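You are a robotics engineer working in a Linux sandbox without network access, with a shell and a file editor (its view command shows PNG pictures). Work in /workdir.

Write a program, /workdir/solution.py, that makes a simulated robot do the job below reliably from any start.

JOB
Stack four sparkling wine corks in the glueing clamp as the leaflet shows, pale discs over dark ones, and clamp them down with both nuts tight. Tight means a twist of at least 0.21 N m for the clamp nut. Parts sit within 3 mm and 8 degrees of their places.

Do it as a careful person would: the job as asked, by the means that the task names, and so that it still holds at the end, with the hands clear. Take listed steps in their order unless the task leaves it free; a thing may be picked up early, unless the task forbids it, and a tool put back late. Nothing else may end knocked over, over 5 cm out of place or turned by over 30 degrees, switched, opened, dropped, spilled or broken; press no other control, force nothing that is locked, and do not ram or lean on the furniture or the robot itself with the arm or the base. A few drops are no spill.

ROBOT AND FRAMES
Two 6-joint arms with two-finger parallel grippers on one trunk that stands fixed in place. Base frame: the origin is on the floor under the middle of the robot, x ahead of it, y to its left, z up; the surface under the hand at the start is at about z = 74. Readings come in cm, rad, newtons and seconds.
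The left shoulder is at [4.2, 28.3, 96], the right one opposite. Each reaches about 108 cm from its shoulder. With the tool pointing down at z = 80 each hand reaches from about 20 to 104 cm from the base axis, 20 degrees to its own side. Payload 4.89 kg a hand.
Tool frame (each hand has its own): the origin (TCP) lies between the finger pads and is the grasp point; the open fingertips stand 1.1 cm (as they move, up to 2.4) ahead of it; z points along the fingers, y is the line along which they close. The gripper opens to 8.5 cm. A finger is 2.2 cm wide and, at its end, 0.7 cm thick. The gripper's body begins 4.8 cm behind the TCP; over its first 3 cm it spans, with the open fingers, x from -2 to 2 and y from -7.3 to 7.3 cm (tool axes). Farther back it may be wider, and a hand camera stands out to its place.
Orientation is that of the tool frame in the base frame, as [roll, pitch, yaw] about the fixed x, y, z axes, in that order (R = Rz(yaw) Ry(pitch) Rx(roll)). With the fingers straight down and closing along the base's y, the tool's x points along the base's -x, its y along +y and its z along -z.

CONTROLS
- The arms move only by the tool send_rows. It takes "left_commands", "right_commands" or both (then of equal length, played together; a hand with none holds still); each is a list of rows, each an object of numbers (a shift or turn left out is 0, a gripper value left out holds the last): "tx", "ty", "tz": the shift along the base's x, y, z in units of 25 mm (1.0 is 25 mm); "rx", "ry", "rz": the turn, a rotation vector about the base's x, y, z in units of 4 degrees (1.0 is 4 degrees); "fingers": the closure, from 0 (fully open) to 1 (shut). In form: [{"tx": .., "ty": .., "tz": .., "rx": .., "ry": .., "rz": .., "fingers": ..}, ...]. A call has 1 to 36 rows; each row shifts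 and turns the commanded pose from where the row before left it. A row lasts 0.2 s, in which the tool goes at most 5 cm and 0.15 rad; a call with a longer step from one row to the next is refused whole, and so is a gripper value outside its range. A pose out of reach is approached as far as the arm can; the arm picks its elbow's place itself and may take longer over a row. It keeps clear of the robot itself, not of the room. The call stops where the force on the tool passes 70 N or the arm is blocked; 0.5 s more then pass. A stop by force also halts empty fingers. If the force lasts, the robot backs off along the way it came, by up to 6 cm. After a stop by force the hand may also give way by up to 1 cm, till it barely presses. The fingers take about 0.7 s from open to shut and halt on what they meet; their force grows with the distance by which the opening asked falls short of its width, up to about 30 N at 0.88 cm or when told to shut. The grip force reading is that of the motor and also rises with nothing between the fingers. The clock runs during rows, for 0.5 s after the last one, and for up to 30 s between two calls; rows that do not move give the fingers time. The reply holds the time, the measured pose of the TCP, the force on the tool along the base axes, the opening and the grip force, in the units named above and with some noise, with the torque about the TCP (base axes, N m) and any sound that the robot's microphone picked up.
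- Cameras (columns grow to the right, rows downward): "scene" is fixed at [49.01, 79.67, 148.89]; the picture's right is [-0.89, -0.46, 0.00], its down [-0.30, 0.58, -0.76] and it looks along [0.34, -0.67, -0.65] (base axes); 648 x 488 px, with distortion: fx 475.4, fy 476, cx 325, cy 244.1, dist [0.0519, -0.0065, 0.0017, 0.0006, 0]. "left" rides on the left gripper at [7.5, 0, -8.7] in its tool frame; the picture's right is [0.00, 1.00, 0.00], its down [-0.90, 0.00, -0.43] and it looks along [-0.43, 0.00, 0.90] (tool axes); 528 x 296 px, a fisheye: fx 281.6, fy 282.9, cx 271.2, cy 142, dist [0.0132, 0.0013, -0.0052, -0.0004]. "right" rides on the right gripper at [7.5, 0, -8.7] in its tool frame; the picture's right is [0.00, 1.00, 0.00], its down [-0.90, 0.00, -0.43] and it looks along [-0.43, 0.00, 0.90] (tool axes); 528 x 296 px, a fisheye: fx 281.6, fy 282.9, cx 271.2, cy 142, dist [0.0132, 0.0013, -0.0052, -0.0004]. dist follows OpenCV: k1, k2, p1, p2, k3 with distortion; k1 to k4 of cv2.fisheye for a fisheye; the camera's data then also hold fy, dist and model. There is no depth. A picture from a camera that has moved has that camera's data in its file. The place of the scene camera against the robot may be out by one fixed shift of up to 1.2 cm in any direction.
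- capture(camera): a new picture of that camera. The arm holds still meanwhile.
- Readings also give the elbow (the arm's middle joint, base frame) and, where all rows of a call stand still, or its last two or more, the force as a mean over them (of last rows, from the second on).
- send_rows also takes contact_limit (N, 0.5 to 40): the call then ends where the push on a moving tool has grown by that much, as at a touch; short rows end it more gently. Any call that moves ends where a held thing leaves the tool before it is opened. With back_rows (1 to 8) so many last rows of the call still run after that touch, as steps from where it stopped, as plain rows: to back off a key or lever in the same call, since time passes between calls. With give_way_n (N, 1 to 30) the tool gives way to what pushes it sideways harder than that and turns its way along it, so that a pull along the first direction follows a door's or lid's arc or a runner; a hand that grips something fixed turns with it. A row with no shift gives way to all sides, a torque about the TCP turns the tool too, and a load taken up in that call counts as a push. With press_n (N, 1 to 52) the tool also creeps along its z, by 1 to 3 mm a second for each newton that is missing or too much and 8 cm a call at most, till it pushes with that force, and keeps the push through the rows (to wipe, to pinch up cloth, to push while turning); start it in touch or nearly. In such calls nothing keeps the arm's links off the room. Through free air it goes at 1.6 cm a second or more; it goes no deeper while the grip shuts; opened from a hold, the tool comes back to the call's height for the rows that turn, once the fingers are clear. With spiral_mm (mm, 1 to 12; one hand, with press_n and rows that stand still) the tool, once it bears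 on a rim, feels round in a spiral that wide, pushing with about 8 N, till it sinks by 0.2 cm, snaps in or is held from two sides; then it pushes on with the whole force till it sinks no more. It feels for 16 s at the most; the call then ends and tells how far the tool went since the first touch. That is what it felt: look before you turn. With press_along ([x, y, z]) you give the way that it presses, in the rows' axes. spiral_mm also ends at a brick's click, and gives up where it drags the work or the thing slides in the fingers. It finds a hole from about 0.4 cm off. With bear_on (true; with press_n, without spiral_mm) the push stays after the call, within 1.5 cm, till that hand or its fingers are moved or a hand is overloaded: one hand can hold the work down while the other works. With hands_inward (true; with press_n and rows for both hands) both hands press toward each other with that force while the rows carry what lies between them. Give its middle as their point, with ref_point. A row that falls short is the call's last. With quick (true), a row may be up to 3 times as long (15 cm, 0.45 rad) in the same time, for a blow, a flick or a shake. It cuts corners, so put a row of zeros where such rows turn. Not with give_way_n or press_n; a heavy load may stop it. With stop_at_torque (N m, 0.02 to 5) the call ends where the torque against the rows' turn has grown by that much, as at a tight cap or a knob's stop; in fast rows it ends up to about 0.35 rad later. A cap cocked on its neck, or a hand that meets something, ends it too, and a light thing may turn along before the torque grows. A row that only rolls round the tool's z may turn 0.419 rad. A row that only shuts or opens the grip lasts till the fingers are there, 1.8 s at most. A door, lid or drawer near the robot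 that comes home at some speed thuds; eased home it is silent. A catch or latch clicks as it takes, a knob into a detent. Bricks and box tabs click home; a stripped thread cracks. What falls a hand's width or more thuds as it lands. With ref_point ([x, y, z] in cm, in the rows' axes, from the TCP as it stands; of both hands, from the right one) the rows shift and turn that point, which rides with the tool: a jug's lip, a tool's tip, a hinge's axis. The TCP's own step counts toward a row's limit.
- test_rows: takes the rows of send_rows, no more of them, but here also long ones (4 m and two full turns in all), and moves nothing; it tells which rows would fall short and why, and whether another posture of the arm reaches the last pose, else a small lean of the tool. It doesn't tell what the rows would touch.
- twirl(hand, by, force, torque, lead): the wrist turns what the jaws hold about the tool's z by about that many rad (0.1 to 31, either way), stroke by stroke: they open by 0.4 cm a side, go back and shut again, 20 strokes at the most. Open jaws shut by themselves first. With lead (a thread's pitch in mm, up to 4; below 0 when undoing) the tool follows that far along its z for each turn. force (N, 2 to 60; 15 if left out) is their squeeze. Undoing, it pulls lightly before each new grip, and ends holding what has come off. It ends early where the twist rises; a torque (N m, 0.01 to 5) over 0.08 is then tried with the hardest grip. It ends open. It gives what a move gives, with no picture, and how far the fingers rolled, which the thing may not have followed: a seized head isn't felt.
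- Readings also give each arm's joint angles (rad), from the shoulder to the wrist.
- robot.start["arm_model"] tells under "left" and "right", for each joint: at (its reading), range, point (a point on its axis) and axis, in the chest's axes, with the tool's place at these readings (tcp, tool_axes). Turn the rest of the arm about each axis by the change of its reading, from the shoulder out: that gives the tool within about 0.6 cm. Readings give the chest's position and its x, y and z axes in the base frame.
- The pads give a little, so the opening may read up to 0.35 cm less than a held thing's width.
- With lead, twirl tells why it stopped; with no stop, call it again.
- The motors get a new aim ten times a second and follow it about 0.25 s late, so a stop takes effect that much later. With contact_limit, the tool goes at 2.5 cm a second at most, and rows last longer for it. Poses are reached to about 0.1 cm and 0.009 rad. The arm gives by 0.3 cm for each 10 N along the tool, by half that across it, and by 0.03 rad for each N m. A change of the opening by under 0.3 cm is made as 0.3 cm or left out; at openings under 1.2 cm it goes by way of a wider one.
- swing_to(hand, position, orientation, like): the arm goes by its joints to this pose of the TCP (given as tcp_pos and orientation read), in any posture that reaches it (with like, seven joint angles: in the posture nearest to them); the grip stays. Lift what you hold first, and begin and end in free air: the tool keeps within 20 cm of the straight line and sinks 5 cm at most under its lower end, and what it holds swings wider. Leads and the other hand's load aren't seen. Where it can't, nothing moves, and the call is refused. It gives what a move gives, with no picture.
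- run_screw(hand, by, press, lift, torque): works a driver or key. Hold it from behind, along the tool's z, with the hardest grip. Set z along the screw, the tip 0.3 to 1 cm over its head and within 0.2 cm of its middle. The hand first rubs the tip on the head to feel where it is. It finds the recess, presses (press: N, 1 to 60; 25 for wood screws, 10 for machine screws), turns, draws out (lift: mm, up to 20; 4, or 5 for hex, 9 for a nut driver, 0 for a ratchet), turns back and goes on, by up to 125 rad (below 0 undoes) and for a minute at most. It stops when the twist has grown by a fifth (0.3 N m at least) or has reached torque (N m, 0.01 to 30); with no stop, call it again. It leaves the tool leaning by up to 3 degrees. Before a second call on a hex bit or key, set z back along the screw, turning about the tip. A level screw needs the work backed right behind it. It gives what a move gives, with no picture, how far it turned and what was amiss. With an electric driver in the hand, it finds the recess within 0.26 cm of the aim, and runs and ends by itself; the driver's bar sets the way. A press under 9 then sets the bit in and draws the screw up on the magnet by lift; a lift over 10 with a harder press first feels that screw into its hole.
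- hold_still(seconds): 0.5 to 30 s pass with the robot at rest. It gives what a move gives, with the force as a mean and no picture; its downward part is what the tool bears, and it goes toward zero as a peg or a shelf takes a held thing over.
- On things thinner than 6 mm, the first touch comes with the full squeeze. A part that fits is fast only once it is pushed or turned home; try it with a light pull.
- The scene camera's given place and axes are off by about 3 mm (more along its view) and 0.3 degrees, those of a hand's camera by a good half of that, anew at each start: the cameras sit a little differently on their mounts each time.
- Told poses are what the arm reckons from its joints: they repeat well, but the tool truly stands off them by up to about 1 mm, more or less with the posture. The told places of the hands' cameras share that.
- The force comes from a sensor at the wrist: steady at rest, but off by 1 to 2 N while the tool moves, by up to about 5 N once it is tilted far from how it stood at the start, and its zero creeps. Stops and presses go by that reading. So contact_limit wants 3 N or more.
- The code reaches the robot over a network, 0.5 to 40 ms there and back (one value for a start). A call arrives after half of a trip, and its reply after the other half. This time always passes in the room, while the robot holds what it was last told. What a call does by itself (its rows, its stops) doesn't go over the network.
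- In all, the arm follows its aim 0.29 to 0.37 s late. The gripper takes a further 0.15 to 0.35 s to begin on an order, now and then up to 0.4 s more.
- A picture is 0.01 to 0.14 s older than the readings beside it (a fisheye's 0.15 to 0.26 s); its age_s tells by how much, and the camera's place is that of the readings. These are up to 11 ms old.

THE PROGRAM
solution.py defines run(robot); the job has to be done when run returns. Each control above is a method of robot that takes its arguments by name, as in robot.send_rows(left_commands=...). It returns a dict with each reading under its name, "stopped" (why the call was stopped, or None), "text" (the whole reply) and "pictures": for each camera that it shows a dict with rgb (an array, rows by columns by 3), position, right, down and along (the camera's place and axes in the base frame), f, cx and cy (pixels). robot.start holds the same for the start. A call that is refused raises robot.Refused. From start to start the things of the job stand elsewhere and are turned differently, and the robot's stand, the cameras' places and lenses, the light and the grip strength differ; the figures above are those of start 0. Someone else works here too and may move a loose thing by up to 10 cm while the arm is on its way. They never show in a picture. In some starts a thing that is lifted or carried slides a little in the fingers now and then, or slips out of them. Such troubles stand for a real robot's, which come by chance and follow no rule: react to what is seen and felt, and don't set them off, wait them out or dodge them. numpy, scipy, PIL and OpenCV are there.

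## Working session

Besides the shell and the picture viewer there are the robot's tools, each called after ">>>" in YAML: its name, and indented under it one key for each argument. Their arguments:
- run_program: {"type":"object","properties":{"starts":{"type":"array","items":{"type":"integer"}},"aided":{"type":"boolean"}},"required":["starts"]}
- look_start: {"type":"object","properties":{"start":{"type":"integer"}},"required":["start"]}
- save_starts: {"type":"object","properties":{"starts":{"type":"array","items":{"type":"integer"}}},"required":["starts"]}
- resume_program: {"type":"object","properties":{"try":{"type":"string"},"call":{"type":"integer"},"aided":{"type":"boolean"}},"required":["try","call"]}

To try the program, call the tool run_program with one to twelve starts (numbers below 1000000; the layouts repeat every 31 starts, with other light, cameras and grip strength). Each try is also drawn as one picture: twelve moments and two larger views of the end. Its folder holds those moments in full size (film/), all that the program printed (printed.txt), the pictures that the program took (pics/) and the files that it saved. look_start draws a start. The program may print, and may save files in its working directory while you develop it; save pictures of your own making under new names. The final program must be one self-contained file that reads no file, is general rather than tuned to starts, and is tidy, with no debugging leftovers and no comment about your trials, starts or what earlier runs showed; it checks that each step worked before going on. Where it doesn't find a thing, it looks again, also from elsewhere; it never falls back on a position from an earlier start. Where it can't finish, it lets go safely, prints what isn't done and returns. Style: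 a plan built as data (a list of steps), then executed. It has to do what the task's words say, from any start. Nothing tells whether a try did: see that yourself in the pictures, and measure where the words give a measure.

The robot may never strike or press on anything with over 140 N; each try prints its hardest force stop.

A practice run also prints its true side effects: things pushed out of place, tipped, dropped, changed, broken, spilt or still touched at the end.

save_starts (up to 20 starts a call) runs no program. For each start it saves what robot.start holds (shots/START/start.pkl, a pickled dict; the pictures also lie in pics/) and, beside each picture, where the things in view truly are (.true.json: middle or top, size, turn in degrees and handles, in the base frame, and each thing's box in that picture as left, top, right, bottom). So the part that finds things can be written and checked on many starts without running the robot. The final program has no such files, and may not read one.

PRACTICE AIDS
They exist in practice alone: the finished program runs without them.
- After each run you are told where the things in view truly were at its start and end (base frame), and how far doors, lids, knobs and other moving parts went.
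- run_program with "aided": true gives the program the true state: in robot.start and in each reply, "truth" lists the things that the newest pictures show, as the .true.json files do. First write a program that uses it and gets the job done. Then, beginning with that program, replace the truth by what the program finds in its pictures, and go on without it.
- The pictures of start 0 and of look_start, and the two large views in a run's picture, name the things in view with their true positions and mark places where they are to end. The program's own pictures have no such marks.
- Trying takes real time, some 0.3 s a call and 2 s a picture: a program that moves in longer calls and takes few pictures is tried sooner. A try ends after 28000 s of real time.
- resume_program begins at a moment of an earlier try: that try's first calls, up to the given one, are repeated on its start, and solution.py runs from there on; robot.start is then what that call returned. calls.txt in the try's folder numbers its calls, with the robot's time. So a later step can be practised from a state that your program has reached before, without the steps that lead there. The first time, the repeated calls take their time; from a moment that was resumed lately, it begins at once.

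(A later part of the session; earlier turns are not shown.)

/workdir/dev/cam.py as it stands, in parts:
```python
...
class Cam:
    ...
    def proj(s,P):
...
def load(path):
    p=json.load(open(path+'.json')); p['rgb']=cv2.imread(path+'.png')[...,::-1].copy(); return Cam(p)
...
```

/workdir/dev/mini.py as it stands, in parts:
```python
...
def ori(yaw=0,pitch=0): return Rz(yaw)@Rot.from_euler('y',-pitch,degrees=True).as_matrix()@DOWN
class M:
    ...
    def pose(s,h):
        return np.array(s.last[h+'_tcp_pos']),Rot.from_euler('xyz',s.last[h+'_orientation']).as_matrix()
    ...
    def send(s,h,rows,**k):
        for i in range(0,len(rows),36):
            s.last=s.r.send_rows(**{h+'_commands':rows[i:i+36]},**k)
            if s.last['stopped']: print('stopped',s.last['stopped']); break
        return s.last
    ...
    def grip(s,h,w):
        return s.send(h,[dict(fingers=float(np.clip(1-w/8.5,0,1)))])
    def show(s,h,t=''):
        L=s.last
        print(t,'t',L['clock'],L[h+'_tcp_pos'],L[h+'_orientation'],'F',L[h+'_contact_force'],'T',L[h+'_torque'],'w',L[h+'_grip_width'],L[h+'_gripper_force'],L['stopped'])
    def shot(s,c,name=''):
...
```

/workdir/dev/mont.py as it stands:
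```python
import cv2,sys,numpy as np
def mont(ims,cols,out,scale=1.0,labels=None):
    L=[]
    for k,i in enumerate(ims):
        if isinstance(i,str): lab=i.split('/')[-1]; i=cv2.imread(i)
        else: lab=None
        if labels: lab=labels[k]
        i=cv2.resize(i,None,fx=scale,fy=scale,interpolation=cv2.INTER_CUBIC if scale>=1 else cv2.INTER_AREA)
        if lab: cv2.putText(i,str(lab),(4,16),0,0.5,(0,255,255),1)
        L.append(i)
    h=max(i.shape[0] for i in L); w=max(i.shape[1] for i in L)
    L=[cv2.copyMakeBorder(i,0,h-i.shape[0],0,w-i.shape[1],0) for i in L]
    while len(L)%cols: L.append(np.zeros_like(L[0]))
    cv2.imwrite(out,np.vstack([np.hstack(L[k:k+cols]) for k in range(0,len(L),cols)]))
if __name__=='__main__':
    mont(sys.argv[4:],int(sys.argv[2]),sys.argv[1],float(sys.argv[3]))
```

View /workdir/tmp/a.png

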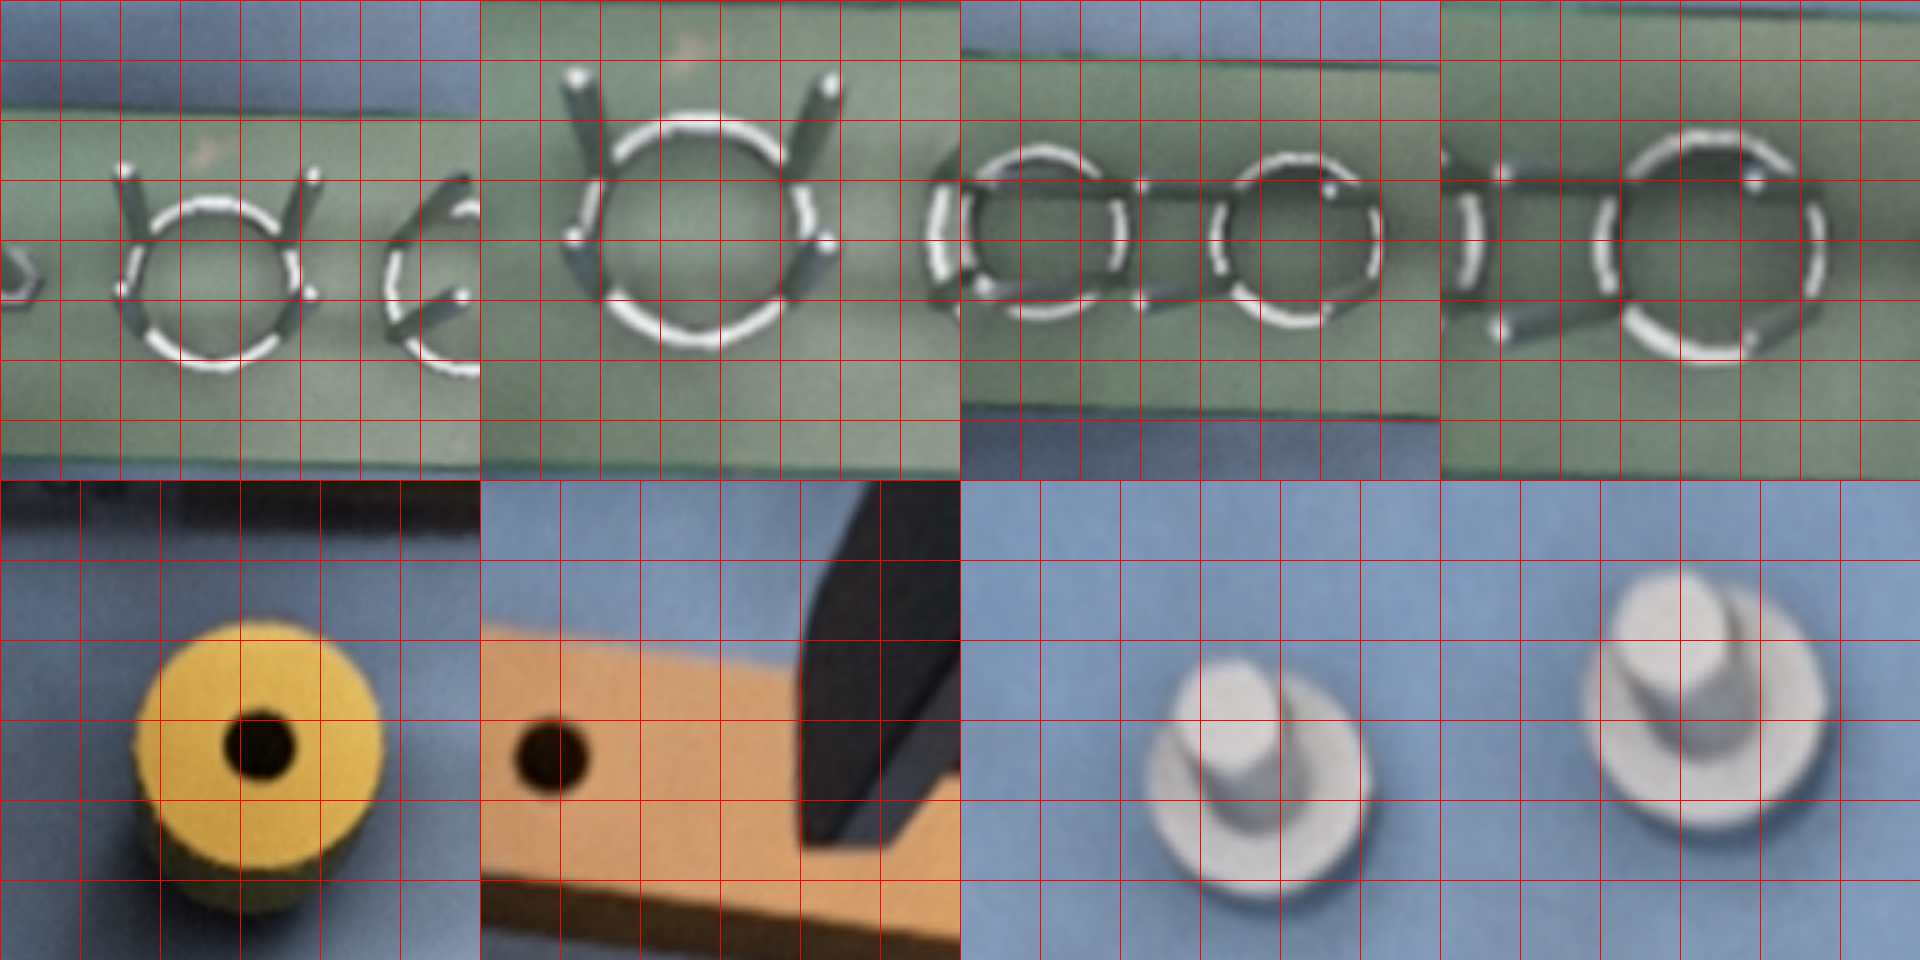

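```bash
cd /workdir && cat dev/mini.py > solution.py; cat >> solution.py <<'EOF'
def run(robot):
    m=M(robot)
    h='left'
    cp,cR=m.pose(h)
    st={'p':cp,'R':cR}
    def go(p,R=None,step=4.0,hold=0,tag='',**k):
        R=st['R'] if R is None else R
        d=np.array(p,float)-st['p']; w=Rot.from_matrix(R@st['R'].T).as_rotvec()
        n=max(1,math.ceil(np.linalg.norm(d)/step),math.ceil(np.linalg.norm(w)/0.13))
        d=d/n/2.5; w=np.degrees(w)/n/4
        row={a:float(b) for a,b in zip(['tx','ty','tz','rx','ry','rz'],[*d,*w])}
        m.send(h,[row]*n+[{}]*hold,**k)
        st['p']=np.array(p,float); st['R']=R
        q,Q=m.pose(h)
        L=m.last
        print(tag,'t',L['clock'],'cmd',np.round(p,2),'err',np.round(q-p,2),np.round(Rot.from_matrix(Q@R.T).as_rotvec()*1000),'F',L[h+'_contact_force'],'T',L[h+'_torque'],L[h+'_grip_width'],L[h+'_gripper_force'])
        if L['stopped']: st['p'],st['R']=q,Q
    go([78,28,92],ori(0))
    for i in range(2): go([78,28,92],hold=2,tag='hold')
    for i in range(1,7): go([78+.03*i,28,92],tag='x+')
    for i in range(5,-1,-1): go([78+.03*i,28,92],tag='x-')
    for i in range(1,7): go([78,28+.03*i,92],tag='y+')
    for i in range(5,-1,-1): go([78,28+.03*i,92],tag='y-')
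    go([78,28,90],step=1,tag='down'); go([78,28,88],step=1,tag='down'); go([78,28,90],step=1,tag='up')
    for y in (30,60,90,45,0,-45,-90): go([78,28,90],ori(y),tag='yaw')
    go([78.03,28.1,90],ori(90))
    m.grip(h,2.5)
    go([78.03,28.1,83],step=1,tag='down')
    m.grip(h,0); m.show(h,'grip')
    m.shot(h,'held')
    go([78.03,28.1,83],hold=3,tag='hold')
    go([78.03,28.1,83.3],step=.1,hold=3,tag='lift')
    go([78.03,28.1,83.6],step=.1,hold=3,tag='lift')
    go([78.03,28.1,83.0],step=.1,hold=3,tag='lower')
    for i in range(1,4):
        go([78.03,28.1+i,83],step=.3,hold=0,tag='drag',contact_limit=30)
    for i in range(1,5):
        go([78.03+i*2,31.1,83],step=.4,hold=0,tag='drag',contact_limit=30)
    m.shot(h,'held')
    m.grip(h,2.5); m.show(h,'open')
    p=st['p']; go([p[0],p[1],92])
    m.shot(h,'after')
    m.go(h,[60,35,100],ori(0))
    r=robot.capture(camera='scene'); print(r.keys()); print(r['text'][:300]); print(r['truth'][0])
EOF
```

```text
(no output)
```

>>> run_program:
  starts: [0]
  aided: true

```text
start 0: the program ran to its end; ended at 75 s after 59 calls; force stops 0; side effects: none; picture: runs/004_start0/film.png
truly, at the start (base frame, cm): clamp base middle [77.8, 15.3, 79.5], turned 89.0 degrees; cork body middle [84.0, 43.1, 76.2], turned -91.0 degrees; dark cork disc middle [75.9, -13.7, 76.1], turned -75.0 degrees; pale cork disc middle [69.8, -15.3, 76.1], turned -75.0 degrees; press pad middle [93.6, -15.2, 75.2], turned 124.0 degrees; cork body middle [84.2, 50.3, 76.2], turned -91.0 degrees; dark cork disc middle [77.4, -19.1, 76.1], turned -75.0 degrees; pale cork disc middle [71.2, -20.7, 76.1], turned -75.0 degrees; press pad middle [78.5, -43.7, 75.2], turned -112.0 degrees; cork body middle [77.2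, 43.3, 76.2], turned -91.0 degrees; dark cork disc middle [78.8, -24.5, 76.1], turned -75.0 degrees; pale cork disc middle [72.6, -26.2, 76.1], turned -75.0 degrees; press pad middle [90.5, 8.1, 75.2], turned 135.0 degrees; cork body middle [77.4, 50.5, 76.2], turned -91.0 degrees; dark cork disc middle [80.2, -29.9, 76.1], turned -75.0 degrees; pale cork disc middle [74.0, -31.6, 76.1], turned -75.0 degrees
truly, at the end (base frame, cm): clamp base middle [77.7, 15.7, 79.5], turned 89.0 degrees; cork body middle [84.0, 43.1, 76.2], turned -91.0 degrees; dark cork disc middle [75.9, -13.7, 76.1], turned -75.0 degrees; pale cork disc middle [69.8, -15.3, 76.1], turned -75.0 degrees; press pad middle [93.6, -15.2, 75.2], turned 124.0 degrees; cork body middle [84.2, 50.3, 76.2], turned -91.0 degrees; dark cork disc middle [77.4, -19.1, 76.1], turned -75.0 degrees; pale cork disc middle [71.2, -20.7, 76.1], turned -75.0 degrees; press pad middle [78.5, -43.7, 75.2], turned -112.0 degrees; cork body middle [77.2, 43.3, 76.2], turned -91.0 degrees; dark cork disc middle [78.8, -24.5, 76.1], turned -75.0 degrees; pale cork disc middle [72.6, -26.2, 76.1], turned -75.0 degrees; press pad middle [90.5, 8.1, 75.2], turned 135.0 degrees; cork body middle [77.4, 50.5, 76.2], turned -91.0 degrees; dark cork disc middle [80.2, -29.9, 76.1], turned -75.0 degrees; pale cork disc middle [74.0, -31.6, 76.1], turned -75.0 degrees
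] 8.52 0.1
yaw t 38.5 cmd [78 28 90] err [-0.03 -0.06 -0.08] [-1.  1. -1.] F [0.6, -0.1, 0.8] T [0.02, 0.08, 0.0] 8.52 0.1
yaw t 40.5 cmd [78 28 90] err [-0.03 -0.07 -0.09] [ 0.  2. -2.] F [0.1, -0.3, 0.0] T [0.03, 0.01, 0.0] 8.52 0.1
 t 46.2 cmd [78.03 28.1  90.  ] err [-0.12 -0.14 -0.07] [-0.  1.  2.] F [-0.1, -0.5, 0.2] T [0.06, -0.01, -0.01] 8.52 0.3
down t 49.8 cmd [78.03 28.1  83.  ] err [-0.11 -0.16 -0.06] [ 0.  2. -0.] F [-0.1, -0.4, 0.7] T [0.05, 0.0, 0.0] 2.52 0.1
grip t 51.2 [78.09, 27.91, 83.03] [-3.138, 0.0, -1.571] F [4.6, -1.0, 0.7] T [0.08, 0.0, 0.0] w 0.77 30.0 None
hold t 52.7 cmd [78.03 28.1  83.  ] err [ 0.06 -0.19  0.03] [-0. -4. -0.] F [4.4, -1.0, 1.3] T [0.08, 0.04, -0.01] 0.77 30.0
lift t 54.5 cmd [78.03 28.1  83.3 ] err [ 0.03 -0.18 -0.27] [-2. -2. -0.] F [4.8, -1.9, -4.3] T [0.07, -0.06, 0.0] 0.77 29.0
lift t 56.3 cmd [78.03 28.1  83.6 ] err [-0.07 -0.17 -0.5 ] [ 0.  2. -0.] F [-0.8, -0.4, -12.4] T [0.0, 0.01, 0.0] 0.77 29.8
lower t 58.8 cmd [78.03 28.1  83.  ] err [-0.01 -0.15  0.02] [ 0.  1. -0.] F [-0.6, 0.0, 0.9] T [0.0, -0.05, 0.01] 0.77 30.0
drag t 60.2 cmd [78.03 29.1  83.  ] err [-0.06 -0.71 -0.03] [-16.  -1.  -3.] F [-0.5, -15.9, 0.7] T [-0.27, -0.12, -0.01] 0.77 29.6
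drag t 61.6 cmd [78.03 30.1  83.  ] err [-0.12 -0.71 -0.08] [-16.   1.  -1.] F [-0.2, -16.5, 0.4] T [-0.18, -0.08, 0.0] 0.77 30.1
stopped stopped in row 4 (left hand): the held thing left the tool; the commanded pose is now the measured one
drag t 62.6 cmd [78.03 31.1  83.  ] err [-0.09 -0.35 -0.01] [-2.  1. -0.] F [-0.5, -0.4, 0.0] T [0.07, -0.07, -0.01] 0.0 22.0
drag t 64.5 cmd [80.03 31.1  83.  ] err [-0.01 -0.02  0.  ] [ 2.  1. -0.] F [-0.4, -0.2, -0.5] T [0.01, -0.06, 0.0] 0.0 21.7
drag t 66.1 cmd [82.03 31.1  83.  ] err [-0.01  0.   -0.01] [ 2.  1. -0.] F [-0.6, -1.2, 0.9] T [0.14, -0.1, 0.0] 0.0 21.7
drag t 67.7 cmd [84.03 31.1  83.  ] err [0. 0. 0.] [ 2.  1. -0.] F [-0.5, -0.5, 0.5] T [0.06, -0.07, 0.0] 0.0 22.1
drag t 69.3 cmd [86.03 31.1  83.  ] err [-0.03 -0.03  0.  ] [ 2.  1. -0.] F [0.9, -1.0, 0.7] T [0.12, 0.13, 0.0] 0.0 22.2
open t 70.6 [86.01, 31.07, 82.99] [3.14, 0.0, -1.571] F [1.2, -1.1, 0.5] T [0.15, 0.17, 0.0] w 2.48 0.1 None
 t 71.8 cmd [86.03 31.1  92.  ] err [-0.03 -0.02  0.02] [ 2. -0.  0.] F [0.0, -0.7, -0.5] T [0.09, 0.0, 0.0] 2.48 0.1
dict_keys(['stopped', 'text', 'taken', 'truth', 'pictures'])
taken
{'name': 'clamp base', 'centre': [77.7, 15.7, 79.5], 'size': [30.0, 8.0, 11.0], 'yaw': 89.0, 'tilt': 0, 'foot_top_z': [74.0, 85.0]}
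```

```bash
cd /workdir && head -38 runs/004_start0/printed.txt | cut -c1-130
```

```text
 t 2.2 cmd [78 28 92] err [ 0.02 -0.04 -0.05] [ 1.  2. -1.] F [-0.1, -0.7, 0.9] T [0.09, -0.01, -0.01] 8.52 0.1
hold t 3.5 cmd [78 28 92] err [-0.01 -0.02 -0.07] [ 1. -0. -1.] F [0.1, -0.4, 0.2] T [0.05, 0.02, 0.0] 8.52 0.1
hold t 4.7 cmd [78 28 92] err [-0.01 -0.01 -0.08] [ 1. -0. -1.] F [0.2, -0.6, 0.4] T [0.08, 0.02, 0.0] 8.52 0.1
x+ t 5.5 cmd [78.03 28.   92.  ] err [-0.04 -0.02 -0.08] [ 1. -0. -1.] F [0.0, -0.4, 0.1] T [0.05, 0.01, 0.0] 8.52 0.0
x+ t 6.3 cmd [78.06 28.   92.  ] err [-0.07 -0.01 -0.08] [ 1. -0. -1.] F [0.1, -0.8, 0.1] T [0.1, 0.0, -0.01] 8.52 0.0
x+ t 7.2 cmd [78.09 28.   92.  ] err [-0.1  -0.01 -0.08] [ 1. -0. -1.] F [0.0, -0.6, 0.2] T [0.08, 0.0, 0.01] 8.52 0.0
x+ t 8.0 cmd [78.12 28.   92.  ] err [-0.01 -0.03 -0.06] [ 1. -0. -1.] F [-0.6, -0.6, 0.0] T [0.08, -0.08, -0.01] 8.52 0.2
x+ t 8.8 cmd [78.15 28.   92.  ] err [-0.04 -0.03 -0.05] [ 1. -0. -1.] F [-0.7, -0.7, 0.1] T [0.09, -0.1, -0.01] 8.52 0.0
x+ t 9.6 cmd [78.18 28.   92.  ] err [-0.07 -0.03 -0.06] [ 1. -0. -1.] F [-0.4, -0.7, 0.2] T [0.09, -0.05, -0.01] 8.52 0.0
x- t 10.5 cmd [78.15 28.   92.  ] err [-0.04 -0.03 -0.06] [ 1. -0. -1.] F [-0.5, -0.8, 0.1] T [0.1, -0.07, 0.0] 8.52 0.0
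x- t 11.3 cmd [78.12 28.   92.  ] err [-0.01 -0.03 -0.05] [ 1. -0. -1.] F [-0.7, -0.7, 0.1] T [0.09, -0.1, -0.01] 8.52 0.1
x- t 12.1 cmd [78.09 28.   92.  ] err [ 0.02 -0.03 -0.06] [ 1. -0. -1.] F [-0.5, -0.6, 0.0] T [0.08, -0.07, -0.01] 8.52 0.0
x- t 12.9 cmd [78.06 28.   92.  ] err [-0.06  0.01 -0.04] [ 1. -0. -1.] F [0.6, -0.6, 0.0] T [0.07, 0.09, 0.0] 8.52 0.0
x- t 13.8 cmd [78.03 28.   92.  ] err [-0.03  0.   -0.05] [ 1. -0. -1.] F [0.7, -0.7, 0.0] T [0.09, 0.1, 0.0] 8.52 0.1
x- t 14.6 cmd [78. 28. 92.] err [ 0.    0.   -0.05] [ 1. -0. -1.] F [0.5, -0.7, -0.1] T [0.09, 0.07, 0.0] 8.52 0.1
y+ t 15.4 cmd [78.   28.03 92.  ] err [ 0.   -0.03 -0.05] [ 1. -0. -1.] F [0.9, -0.5, -0.1] T [0.06, 0.12, 0.0] 8.52 0.1
y+ t 16.2 cmd [78.   28.06 92.  ] err [ 0.   -0.06 -0.05] [ 1. -0. -1.] F [0.4, -0.7, 0.0] T [0.09, 0.05, 0.01] 8.52 0.1
y+ t 17.1 cmd [78.   28.09 92.  ] err [-0.04 -0.01 -0.06] [ 1. -0. -1.] F [0.1, -0.3, 0.0] T [0.03, 0.01, 0.01] 8.52 0.0
y+ t 17.9 cmd [78.   28.12 92.  ] err [-0.05 -0.04 -0.06] [ 1. -0. -1.] F [0.1, -0.5, -0.3] T [0.07, 0.02, 0.01] 8.52 0.1
y+ t 18.7 cmd [78.   28.15 92.  ] err [-0.05 -0.07 -0.06] [ 1. -0. -1.] F [0.1, -0.5, -0.1] T [0.06, 0.02, 0.0] 8.52 0.0
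y+ t 19.5 cmd [78.   28.18 92.  ] err [-0.05 -0.1  -0.06] [ 1. -0. -1.] F [0.2, -0.4, -0.1] T [0.05, 0.02, 0.0] 8.52 0.2
y- t 20.4 cmd [78.   28.15 92.  ] err [-0.05 -0.07 -0.06] [ 1. -0. -1.] F [0.1, -0.4, -0.3] T [0.05, 0.01, 0.0] 8.52 0.1
y- t 21.2 cmd [78.   28.12 92.  ] err [-0.05 -0.04 -0.06] [ 1. -0. -1.] F [0.1, -0.7, 0.0] T [0.09, 0.01, 0.0] 8.52 0.0
y- t 22.0 cmd [78.   28.09 92.  ] err [-0.05 -0.01 -0.06] [ 1. -0. -1.] F [0.2, -0.4, -0.3] T [0.06, 0.04, 0.0] 8.52 0.1
y- t 22.8 cmd [78.   28.06 92.  ] err [-0.05  0.02 -0.06] [ 1. -0. -1.] F [0.2, -0.5, 0.0] T [0.06, 0.04, 0.01] 8.52 0.1
y- t 23.7 cmd [78.   28.03 92.  ] err [-0.01 -0.03 -0.06] [ 1. -0. -1.] F [0.0, -0.6, -0.1] T [0.07, 0.01, 0.0] 8.52 0.0
y- t 24.5 cmd [78. 28. 92.] err [-0.01  0.01 -0.06] [ 1. -0. -1.] F [0.1, -0.4, 0.0] T [0.05, 0.01, 0.0] 8.52 0.0
down t 25.5 cmd [78 28 90] err [-0.02 -0.02 -0.07] [ 1. -0. -1.] F [0.0, -0.4, 0.5] T [0.06, -0.01, 0.0] 8.52 0.1
down t 26.5 cmd [78 28 88] err [-0.09 -0.05 -0.05] [ 1. -0. -1.] F [0.0, -0.4, 0.1] T [0.05, 0.0, 0.01] 8.52 0.1
up t 27.6 cmd [78 28 90] err [-0.07 -0.03 -0.05] [ 1. -0. -1.] F [-0.1, -0.6, -0.2] T [0.08, -0.02, -0.01] 8.52 0.0
yaw t 29.2 cmd [78 28 90] err [-0.07 -0.04 -0.03] [-1. -0. -0.] F [-0.5, -0.3, 0.5] T [0.04, -0.07, -0.02] 8.52 0.2
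yaw t 30.8 cmd [78 28 90] err [-0.07 -0.04 -0.04] [ 0.  1. -2.] F [0.2, -0.3, -0.4] T [0.04, 0.02, -0.01] 8.52 0.1
yaw t 32.4 cmd [78 28 90] err [-0.07 -0.05 -0.05] [ 0.  2. -0.] F [0.3, -0.5, -0.1] T [0.07, 0.04, 0.0] 8.52 0.0
yaw t 34.5 cmd [78 28 90] err [-0.08 -0.07 -0.06] [0. 0. 0.] F [-0.6, -0.5, -0.1] T [0.08, -0.09, -0.01] 8.52 0.0
yaw t 36.5 cmd [78 28 90] err [-0.03 -0.04 -0.07] [-1.  0. -4.] F [0.2, -0.7, -0.5] T [0.09, 0.04, 0.0] 8.52 0.1
yaw t 38.5 cmd [78 28 90] err [-0.03 -0.06 -0.08] [-1.  1. -1.] F [0.6, -0.1, 0.8] T [0.02, 0.08, 0.0] 8.52 0.1
yaw t 40.5 cmd [78 28 90] err [-0.03 -0.07 -0.09] [ 0.  2. -2.] F [0.1, -0.3, 0.0] T [0.03, 0.01, 0.0] 8.52 0.1
 t 46.2 cmd [78.03 28.1  90.  ] err [-0.12 -0.14 -0.07] [-0.  1.  2.] F [-0.1, -0.5, 0.2] T [0.06, -0.01, -0.01] 8.52 0.3
```

```bash
cd /workdir && cat >> dev/mini.py <<'EOF'
class G:
    def __init__(s,m,h):
        s.m=m;s.h=h;s.p,s.R=m.pose(h)
    def go(s,p,R=None,step=4.0,hold=0,tag=None,rstep=.13,**k):
        m,h=s.m,s.h
        R=s.R if R is None else R
        d=np.array(p,float)-s.p; w=Rot.from_matrix(R@s.R.T).as_rotvec()
        n=max(1,math.ceil(np.linalg.norm(d)/step-1e-6),math.ceil(np.linalg.norm(w)/rstep))
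        d=d/n/2.5; w=np.degrees(w)/n/4
        row={a:float(b) for a,b in zip(['tx','ty','tz','rx','ry','rz'],[*d,*w])}
        m.send(h,[row]*n+[{}]*hold,**k)
        s.p=np.array(p,float); s.R=R
        q,Q=m.pose(h); L=m.last
        if tag is not None: print(tag,'t',L['clock'],'cmd',np.round(p,2),'err',np.round(q-p,2),np.round(Rot.from_matrix(Q@R.T).as_rotvec()*1000),'F',L[h+'_contact_force'],'T',L[h+'_torque'],L[h+'_grip_width'],L[h+'_gripper_force'])
        if L['stopped']: s.p,s.R=q,Q
        return q
EOF
cat dev/mini.py > solution.py; cat >> solution.py <<'EOF'
def run(robot):
    m=M(robot); h='left'; g=G(m,h); go=g.go
    go([78,28,92],ori(0),hold=2)
    print('A',[round(float(go([78+.015*i,28,92])[0]),2) for i in list(range(0,24))+list(range(24,-1,-1))])
    for i in range(0,12):
        a=go([78+.02*i,28-.02*i,93]); b=go([78+.02*i,28-.02*i,92],step=.5); c=go([78+.02*i,28-.02*i,91],step=.1,contact_limit=5)
        e=np.array([78+.02*i,28-.02*i,0])
        print('B',np.round(a-e,2),np.round(b-e,2),np.round(c-e,2),m.last['clock'])
    go([78.03,28.1,90],ori(0))
    m.grip(h,2.5)
    go([78.03,28.1,83.8],step=1,tag='down')
    m.grip(h,0); m.show(h,'grip')
    for i in range(1,5):
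        go([78.03,28.1+i*.7,83.8],step=.3,hold=0,tag='dragy',contact_limit=30)
    for i in range(1,5):
        go([78.03+i*3,30.9,83.8],step=.4,hold=0,tag='dragx',contact_limit=30)
    m.grip(h,2.5); m.show(h,'open')
    p=g.p; go([p[0],p[1],92])
    go([70,10,90],ori(0))
    m.go('right',[70,-20,100],ori(90,75)); m.shot('right')
    go([70,10,90],ori(90)); m.shot('right')
    go([70,10,90],ori(-90)); m.shot('right')
EOF
```

```text
(no output)
```

>>> run_program:
  starts: [0]

```text
start 0: the program ran to its end; ended at 135 s after 107 calls; force stops 0; side effects: none; picture: runs/005_start0/film.png
truly, at the start (base frame, cm): clamp base middle [77.8, 15.3, 79.5], turned 89.0 degrees; cork body middle [84.0, 43.1, 76.2], turned -91.0 degrees; dark cork disc middle [75.9, -13.7, 76.1], turned -75.0 degrees; pale cork disc middle [69.8, -15.3, 76.1], turned -75.0 degrees; press pad middle [93.6, -15.2, 75.2], turned 124.0 degrees; cork body middle [84.2, 50.3, 76.2], turned -91.0 degrees; dark cork disc middle [77.4, -19.1, 76.1], turned -75.0 degrees; pale cork disc middle [71.2, -20.7, 76.1], turned -75.0 degrees; press pad middle [78.5, -43.7, 75.2], turned -112.0 degrees; cork body middle [77.2, 43.3, 76.2], turned -91.0 degrees; dark cork disc middle [78.8, -24.5, 76.1], turned -75.0 degrees; pale cork disc middle [72.6, -26.2, 76.1], turned -75.0 degrees; press pad middle [90.5, 8.1, 75.2], turned 135.0 degrees; cork body middle [77.4, 50.5, 76.2], turned -91.0 degrees; dark cork disc middle [80.2, -29.9, 76.1], turned -75.0 degrees; pale cork disc middle [74.0, -31.6, 76.1], turned -75.0 degrees
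truly, at the end (base frame, cm): clamp base middle [83.6, 19.0, 79.5], turned 65.0 degrees; cork body middle [84.0, 43.1, 76.2], turned -91.0 degrees; dark cork disc middle [75.9, -13.7, 76.1], turned -75.0 degrees; pale cork disc middle [69.8, -15.3, 76.1], turned -75.0 degrees; press pad middle [93.6, -15.2, 75.2], turned 124.0 degrees; cork body middle [84.2, 50.3, 76.2], turned -91.0 degrees; dark cork disc middle [77.4, -19.1, 76.1], turned -75.0 degrees; pale cork disc middle [71.2, -20.7, 76.1], turned -75.0 degrees; press pad middle [78.5, -43.7, 75.2], turned -112.0 degrees; cork body middle [77.2, 43.3, 76.2], turned -91.0 degrees; dark cork disc middle [78.8, -24.5, 76.1], turned -75.0 degrees; pale cork disc middle [72.6, -26.2, 76.1], turned -75.0 degrees; press pad middle [90.5, 8.1, 75.2], turned 135.0 degrees; cork body middle [77.4, 50.5, 76.2], turned -91.0 degrees; dark cork disc middle [80.2, -29.9, 76.1], turned -75.0 degrees; pale cork disc middle [74.0, -31.6, 76.1], turned -75.0 degrees
 9.292e+01] [-6.000e-02 -4.000e-02  9.197e+01] [-4.00e-02 -2.00e-02  9.09e+01] 61.0
B [-5.000e-02 -1.000e-02  9.297e+01] [-4.000e-02 -1.000e-02  9.193e+01] [-4.000e-02 -3.000e-02  9.092e+01] 65.4
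B [-5.000e-02  0.000e+00  9.298e+01] [-4.000e-02 -2.000e-02  9.199e+01] [-5.00e-02 -2.00e-02  9.09e+01] 69.9
B [-8.000e-02 -1.000e-02  9.296e+01] [-6.000e-02 -4.000e-02  9.198e+01] [-2.000e-02 -8.000e-02  9.097e+01] 74.4
B [-2.000e-02 -5.000e-02  9.292e+01] [-4.000e-02 -6.000e-02  9.195e+01] [-3.000e-02 -6.000e-02  9.095e+01] 78.9
B [-6.000e-02 -4.000e-02  9.292e+01] [-8.000e-02 -5.000e-02  9.196e+01] [-6.000e-02 -7.000e-02  9.098e+01] 83.3
B [-5.000e-02 -4.000e-02  9.294e+01] [-5.000e-02 -3.000e-02  9.196e+01] [-6.00e-02 -5.00e-02  9.09e+01] 87.8
B [-6.000e-02 -3.000e-02  9.293e+01] [-8.000e-02 -1.000e-02  9.199e+01] [-3.000e-02 -4.000e-02  9.098e+01] 92.3
B [-5.00e-02  2.00e-02  9.29e+01] [-5.000e-02 -1.000e-02  9.196e+01] [-6.000e-02 -2.000e-02  9.097e+01] 96.8
down t 101.4 cmd [78.03 28.1  83.8 ] err [-0.07 -0.04 -0.07] [ 1. -0. -1.] F [-0.2, -0.5, 0.8] T [0.07, -0.04, 0.01] 2.52 0.0
grip t 102.9 [77.95, 28.06, 83.71] [3.141, 0.0, 3.141] F [0.1, -0.7, 0.6] T [0.15, 0.03, -0.01] w 0.77 29.3 None
dragy t 104.1 cmd [78.03 28.8  83.8 ] err [-0.11 -0.55 -0.11] [-9.  2. -5.] F [1.1, -14.1, 0.8] T [-0.14, 0.1, -0.01] 0.77 30.2
dragy t 105.3 cmd [78.03 29.5  83.8 ] err [-0.11 -0.52 -0.22] [-9.  2. -4.] F [-0.7, -13.6, -0.5] T [-0.03, -0.05, -0.03] 0.77 29.8
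dragy t 106.5 cmd [78.03 30.2  83.8 ] err [-0.15 -0.54 -0.27] [-9.  4. -4.] F [-1.0, -12.1, 0.3] T [-0.09, 0.05, -0.03] 0.77 29.7
dragy t 107.8 cmd [78.03 30.9  83.8 ] err [-0.13 -0.54 -0.28] [-9.  4. -4.] F [-1.1, -12.8, 0.1] T [-0.08, -0.02, -0.03] 0.77 29.2
dragx t 110.0 cmd [81.03 30.9  83.8 ] err [-0.19 -0.16 -0.51] [-2.  9. -2.] F [-5.2, -2.1, -0.7] T [-0.09, -0.03, -0.04] 0.77 29.5
dragx t 112.2 cmd [84.03 30.9  83.8 ] err [-0.07 -0.24 -0.61] [-4.  5. -2.] F [-2.6, -4.6, -3.3] T [0.01, 0.05, 0.01] 0.8 29.4
dragx t 114.4 cmd [87.03 30.9  83.8 ] err [-0.12 -0.31 -0.67] [-4.  7. -1.] F [-4.1, -5.7, -4.6] T [-0.02, -0.09, 0.03] 0.77 29.9
dragx t 116.7 cmd [90.03 30.9  83.8 ] err [-0.1  -0.29 -0.72] [-6.  7.  2.] F [-3.6, -6.1, -4.2] T [-0.03, -0.05, 0.1] 0.77 29.9
open t 118.5 [89.93, 30.61, 83.08] [-3.136, -0.006, -3.14] F [-0.3, -0.5, 0.2] T [0.06, -0.05, 0.01] w 2.57 0.1 None
stopped stopped in row 15 (right hand): the arm was blocked (forearm on something outside); the commanded pose is now the measured one
```

```bash
cd /workdir && head -3 runs/005_start0/printed.txt | cut -c1-500; ls runs/005_start0/pics; P=runs/005_start0; python3 dev/mont.py tmp/a.png 3 1.2 $P/pics/*right.png $P/film/1[01]*
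```

```text
A [77.99, 77.99, 77.99, 77.99, 77.99, 78.1, 78.11, 78.11, 78.11, 78.11, 78.11, 78.21, 78.21, 78.21, 78.21, 78.21, 78.21, 78.29, 78.33, 78.33, 78.33, 78.33, 78.41, 78.41, 78.41, 78.41, 78.41, 78.41, 78.33, 78.33, 78.33, 78.33, 78.33, 78.28, 78.19, 78.19, 78.19, 78.19, 78.19, 78.19, 78.1, 78.09, 78.09, 78.09, 78.06, 78.06, 77.96, 77.96, 77.96]
B [-5.000e-02 -6.000e-02  9.291e+01] [-4.000e-02 -5.000e-02  9.195e+01] [-4.000e-02 -4.000e-02  9.095e+01] 47.5
B [-2.000e-02 -2.000e-02  9.298e+01] [-2.000e-02 -4.000e-02  9.196e+01] [-5.000e-02 -5.000e-02  9.095e+01] 52.0
000_left.json
000_left.png
000_right.json
000_right.png
000_scene.json
000_scene.png
124_right.json
124_right.png
126_right.json
126_right.png
129_right.json
129_right.png
```

View /workdir/tmp/a.png

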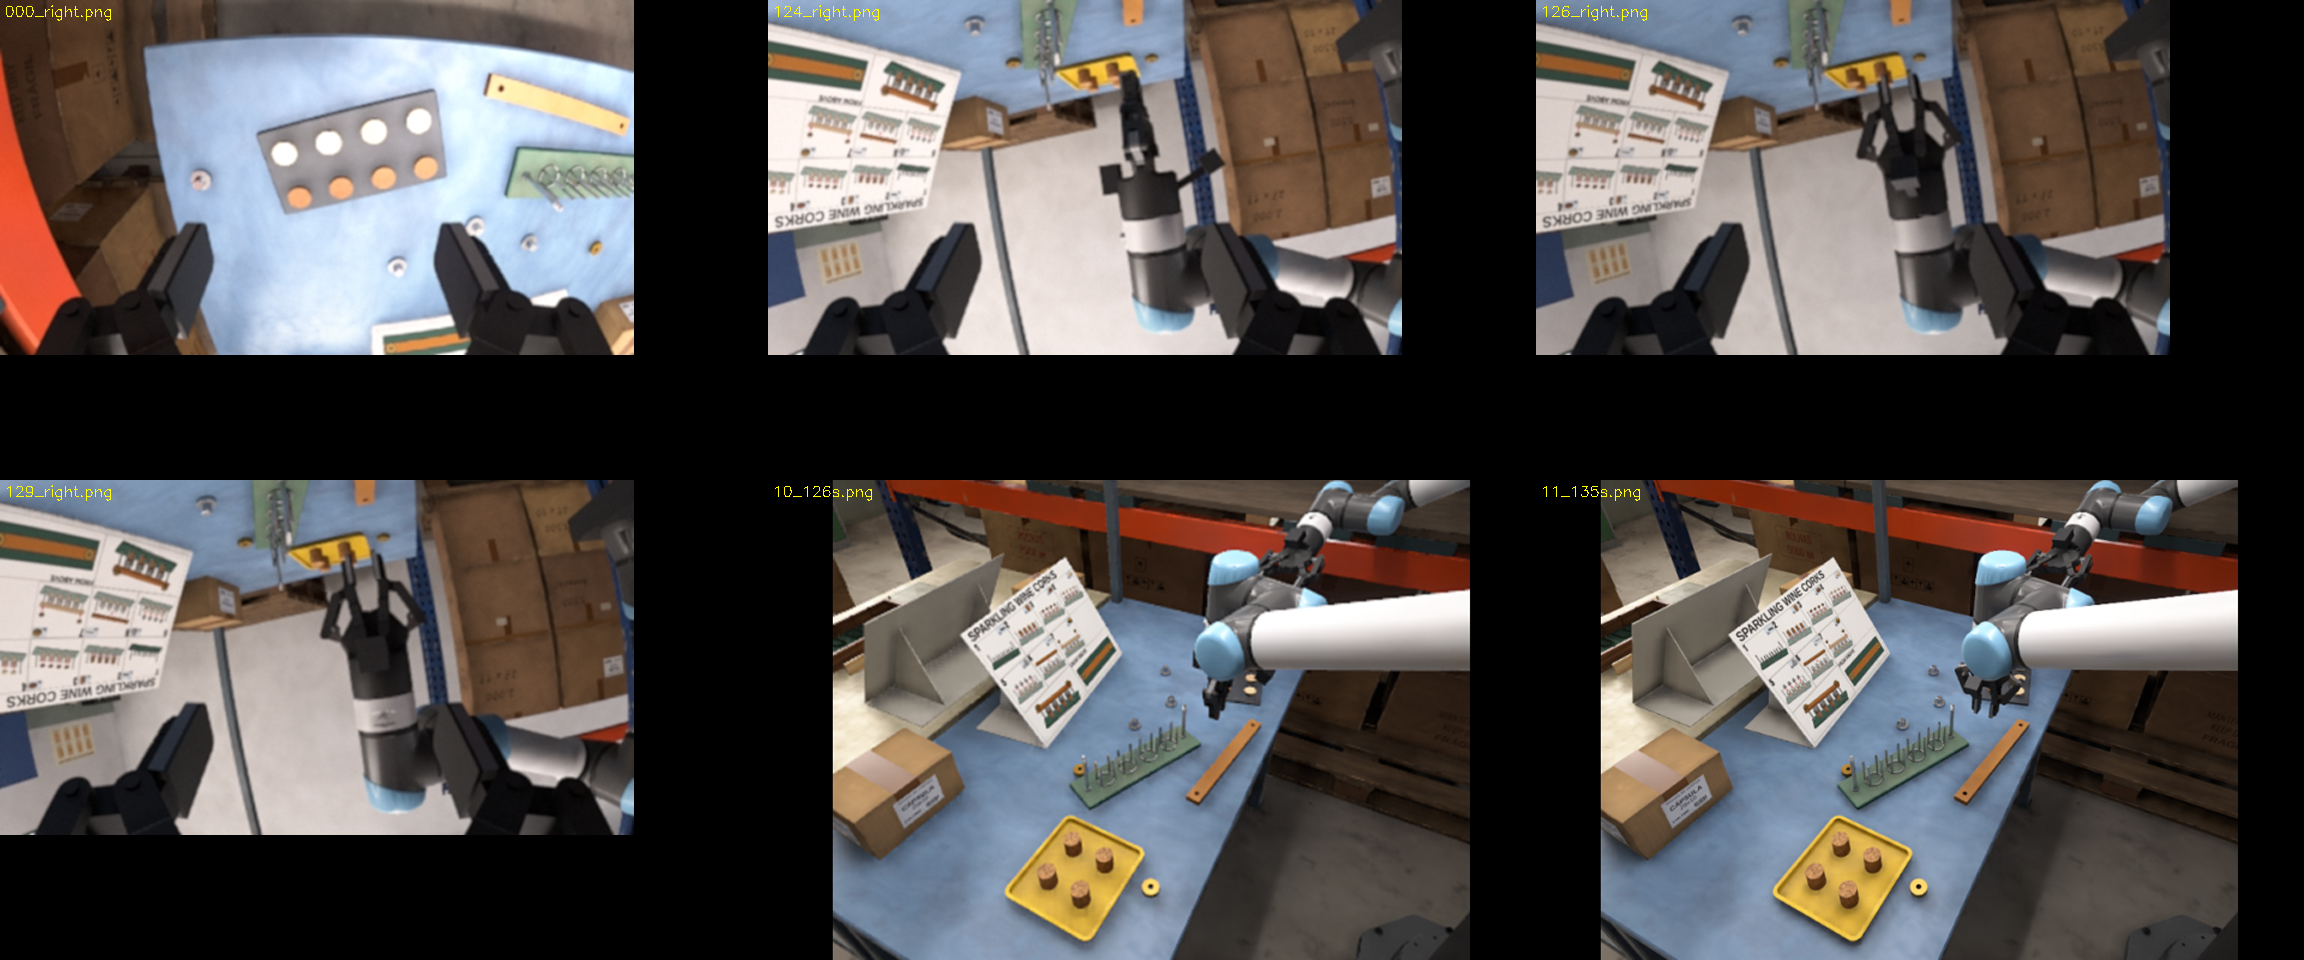

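```bash
cd /workdir && cat > tmp/t.py <<'EOF'
import sys; sys.path.insert(0,'dev')
from cam import *; from mont import mont
P='runs/005_start0/pics/'
ims=[]
for n in ['124_right','126_right']:
    c=load(P+n)
    X,Z=np.meshgrid(np.arange(54,86,.04),np.arange(122,86,-.04))
    uv=c.proj(np.stack([X,np.full_like(X,10),Z],-1)).astype('f4')
    im=cv2.remap(c.rgb,uv[...,0],uv[...,1],cv2.INTER_CUBIC)[...,::-1]
    im=(255*(im/255.)**.6).astype('u1').copy()
    for k in range(-16,17,2): cv2.line(im,(int((16+k)*25),0),(int((16+k)*25),900),(0,0,255) if k%10==0 else (120,120,255)); cv2.putText(im,str(k),(int((16+k)*25),12),0,.4,(0,0,0))
    for k in range(-4,32,2): cv2.line(im,(0,int((32-k)*25)),(800,int((32-k)*25)),(0,0,255) if k%10==0 else (120,120,255)); cv2.putText(im,str(k),(0,int((32-k)*25)),0,.4,(0,0,0))
    ims.append(im)
mont(ims,2,'tmp/a.png')
EOF
python3 tmp/t.py; cat runs/005_start0/calls.txt | tail -8
```

```text
100 119.7 s send_rows
101 122.0 s send_rows
102 126.2 s send_rows
103 126.2 s capture
104 129.5 s send_rows
105 129.5 s capture
106 135.1 s send_rows
107 135.2 s capture
```

View /workdir/tmp/a.png

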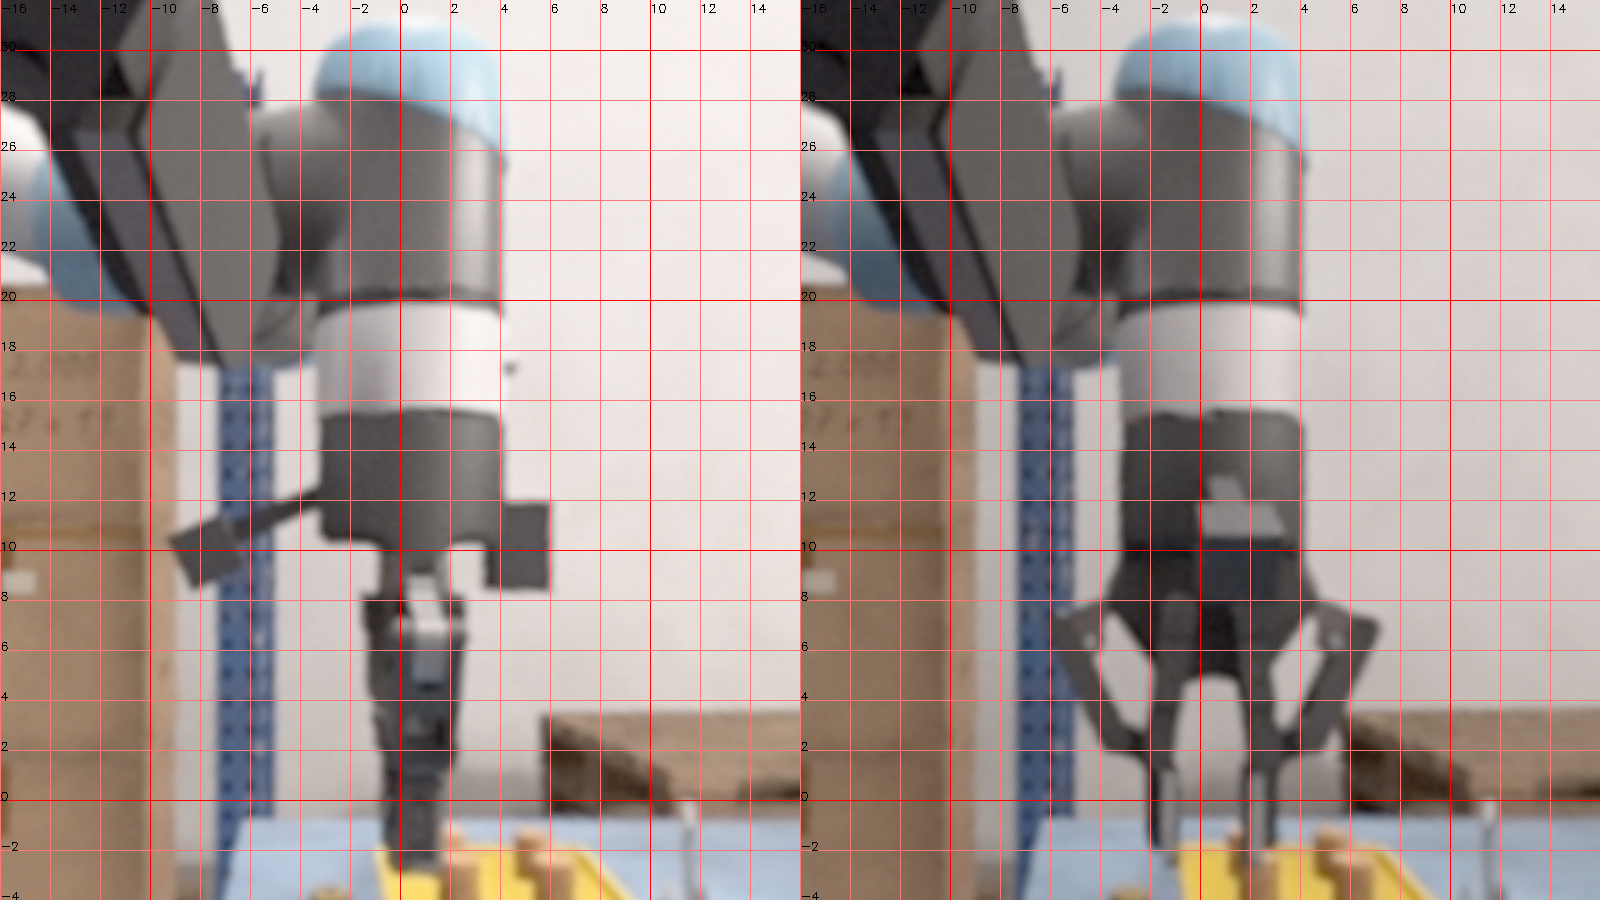

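```bash
cd /workdir && cat dev/mini.py > solution.py; cat >> solution.py <<'EOF'
def run(robot):
    m=M(robot)
    z=max(m.pose('right')[0][2],102)
    m.go('right',[62,-24,z],ori(0))
    for h,pts in (('right',[(66,-24),(84,-24),(58,-26)]),('left',[(66,45),(84,45),(82,12),(66,12)])):
        for k,(x,y) in enumerate(pts):
            m.go(h,[x,y,102],ori(0),step=4.8)
            if (x,y)!=(58,-26): m.shot(h,'survey')
EOF
```

```text
(no output)
```

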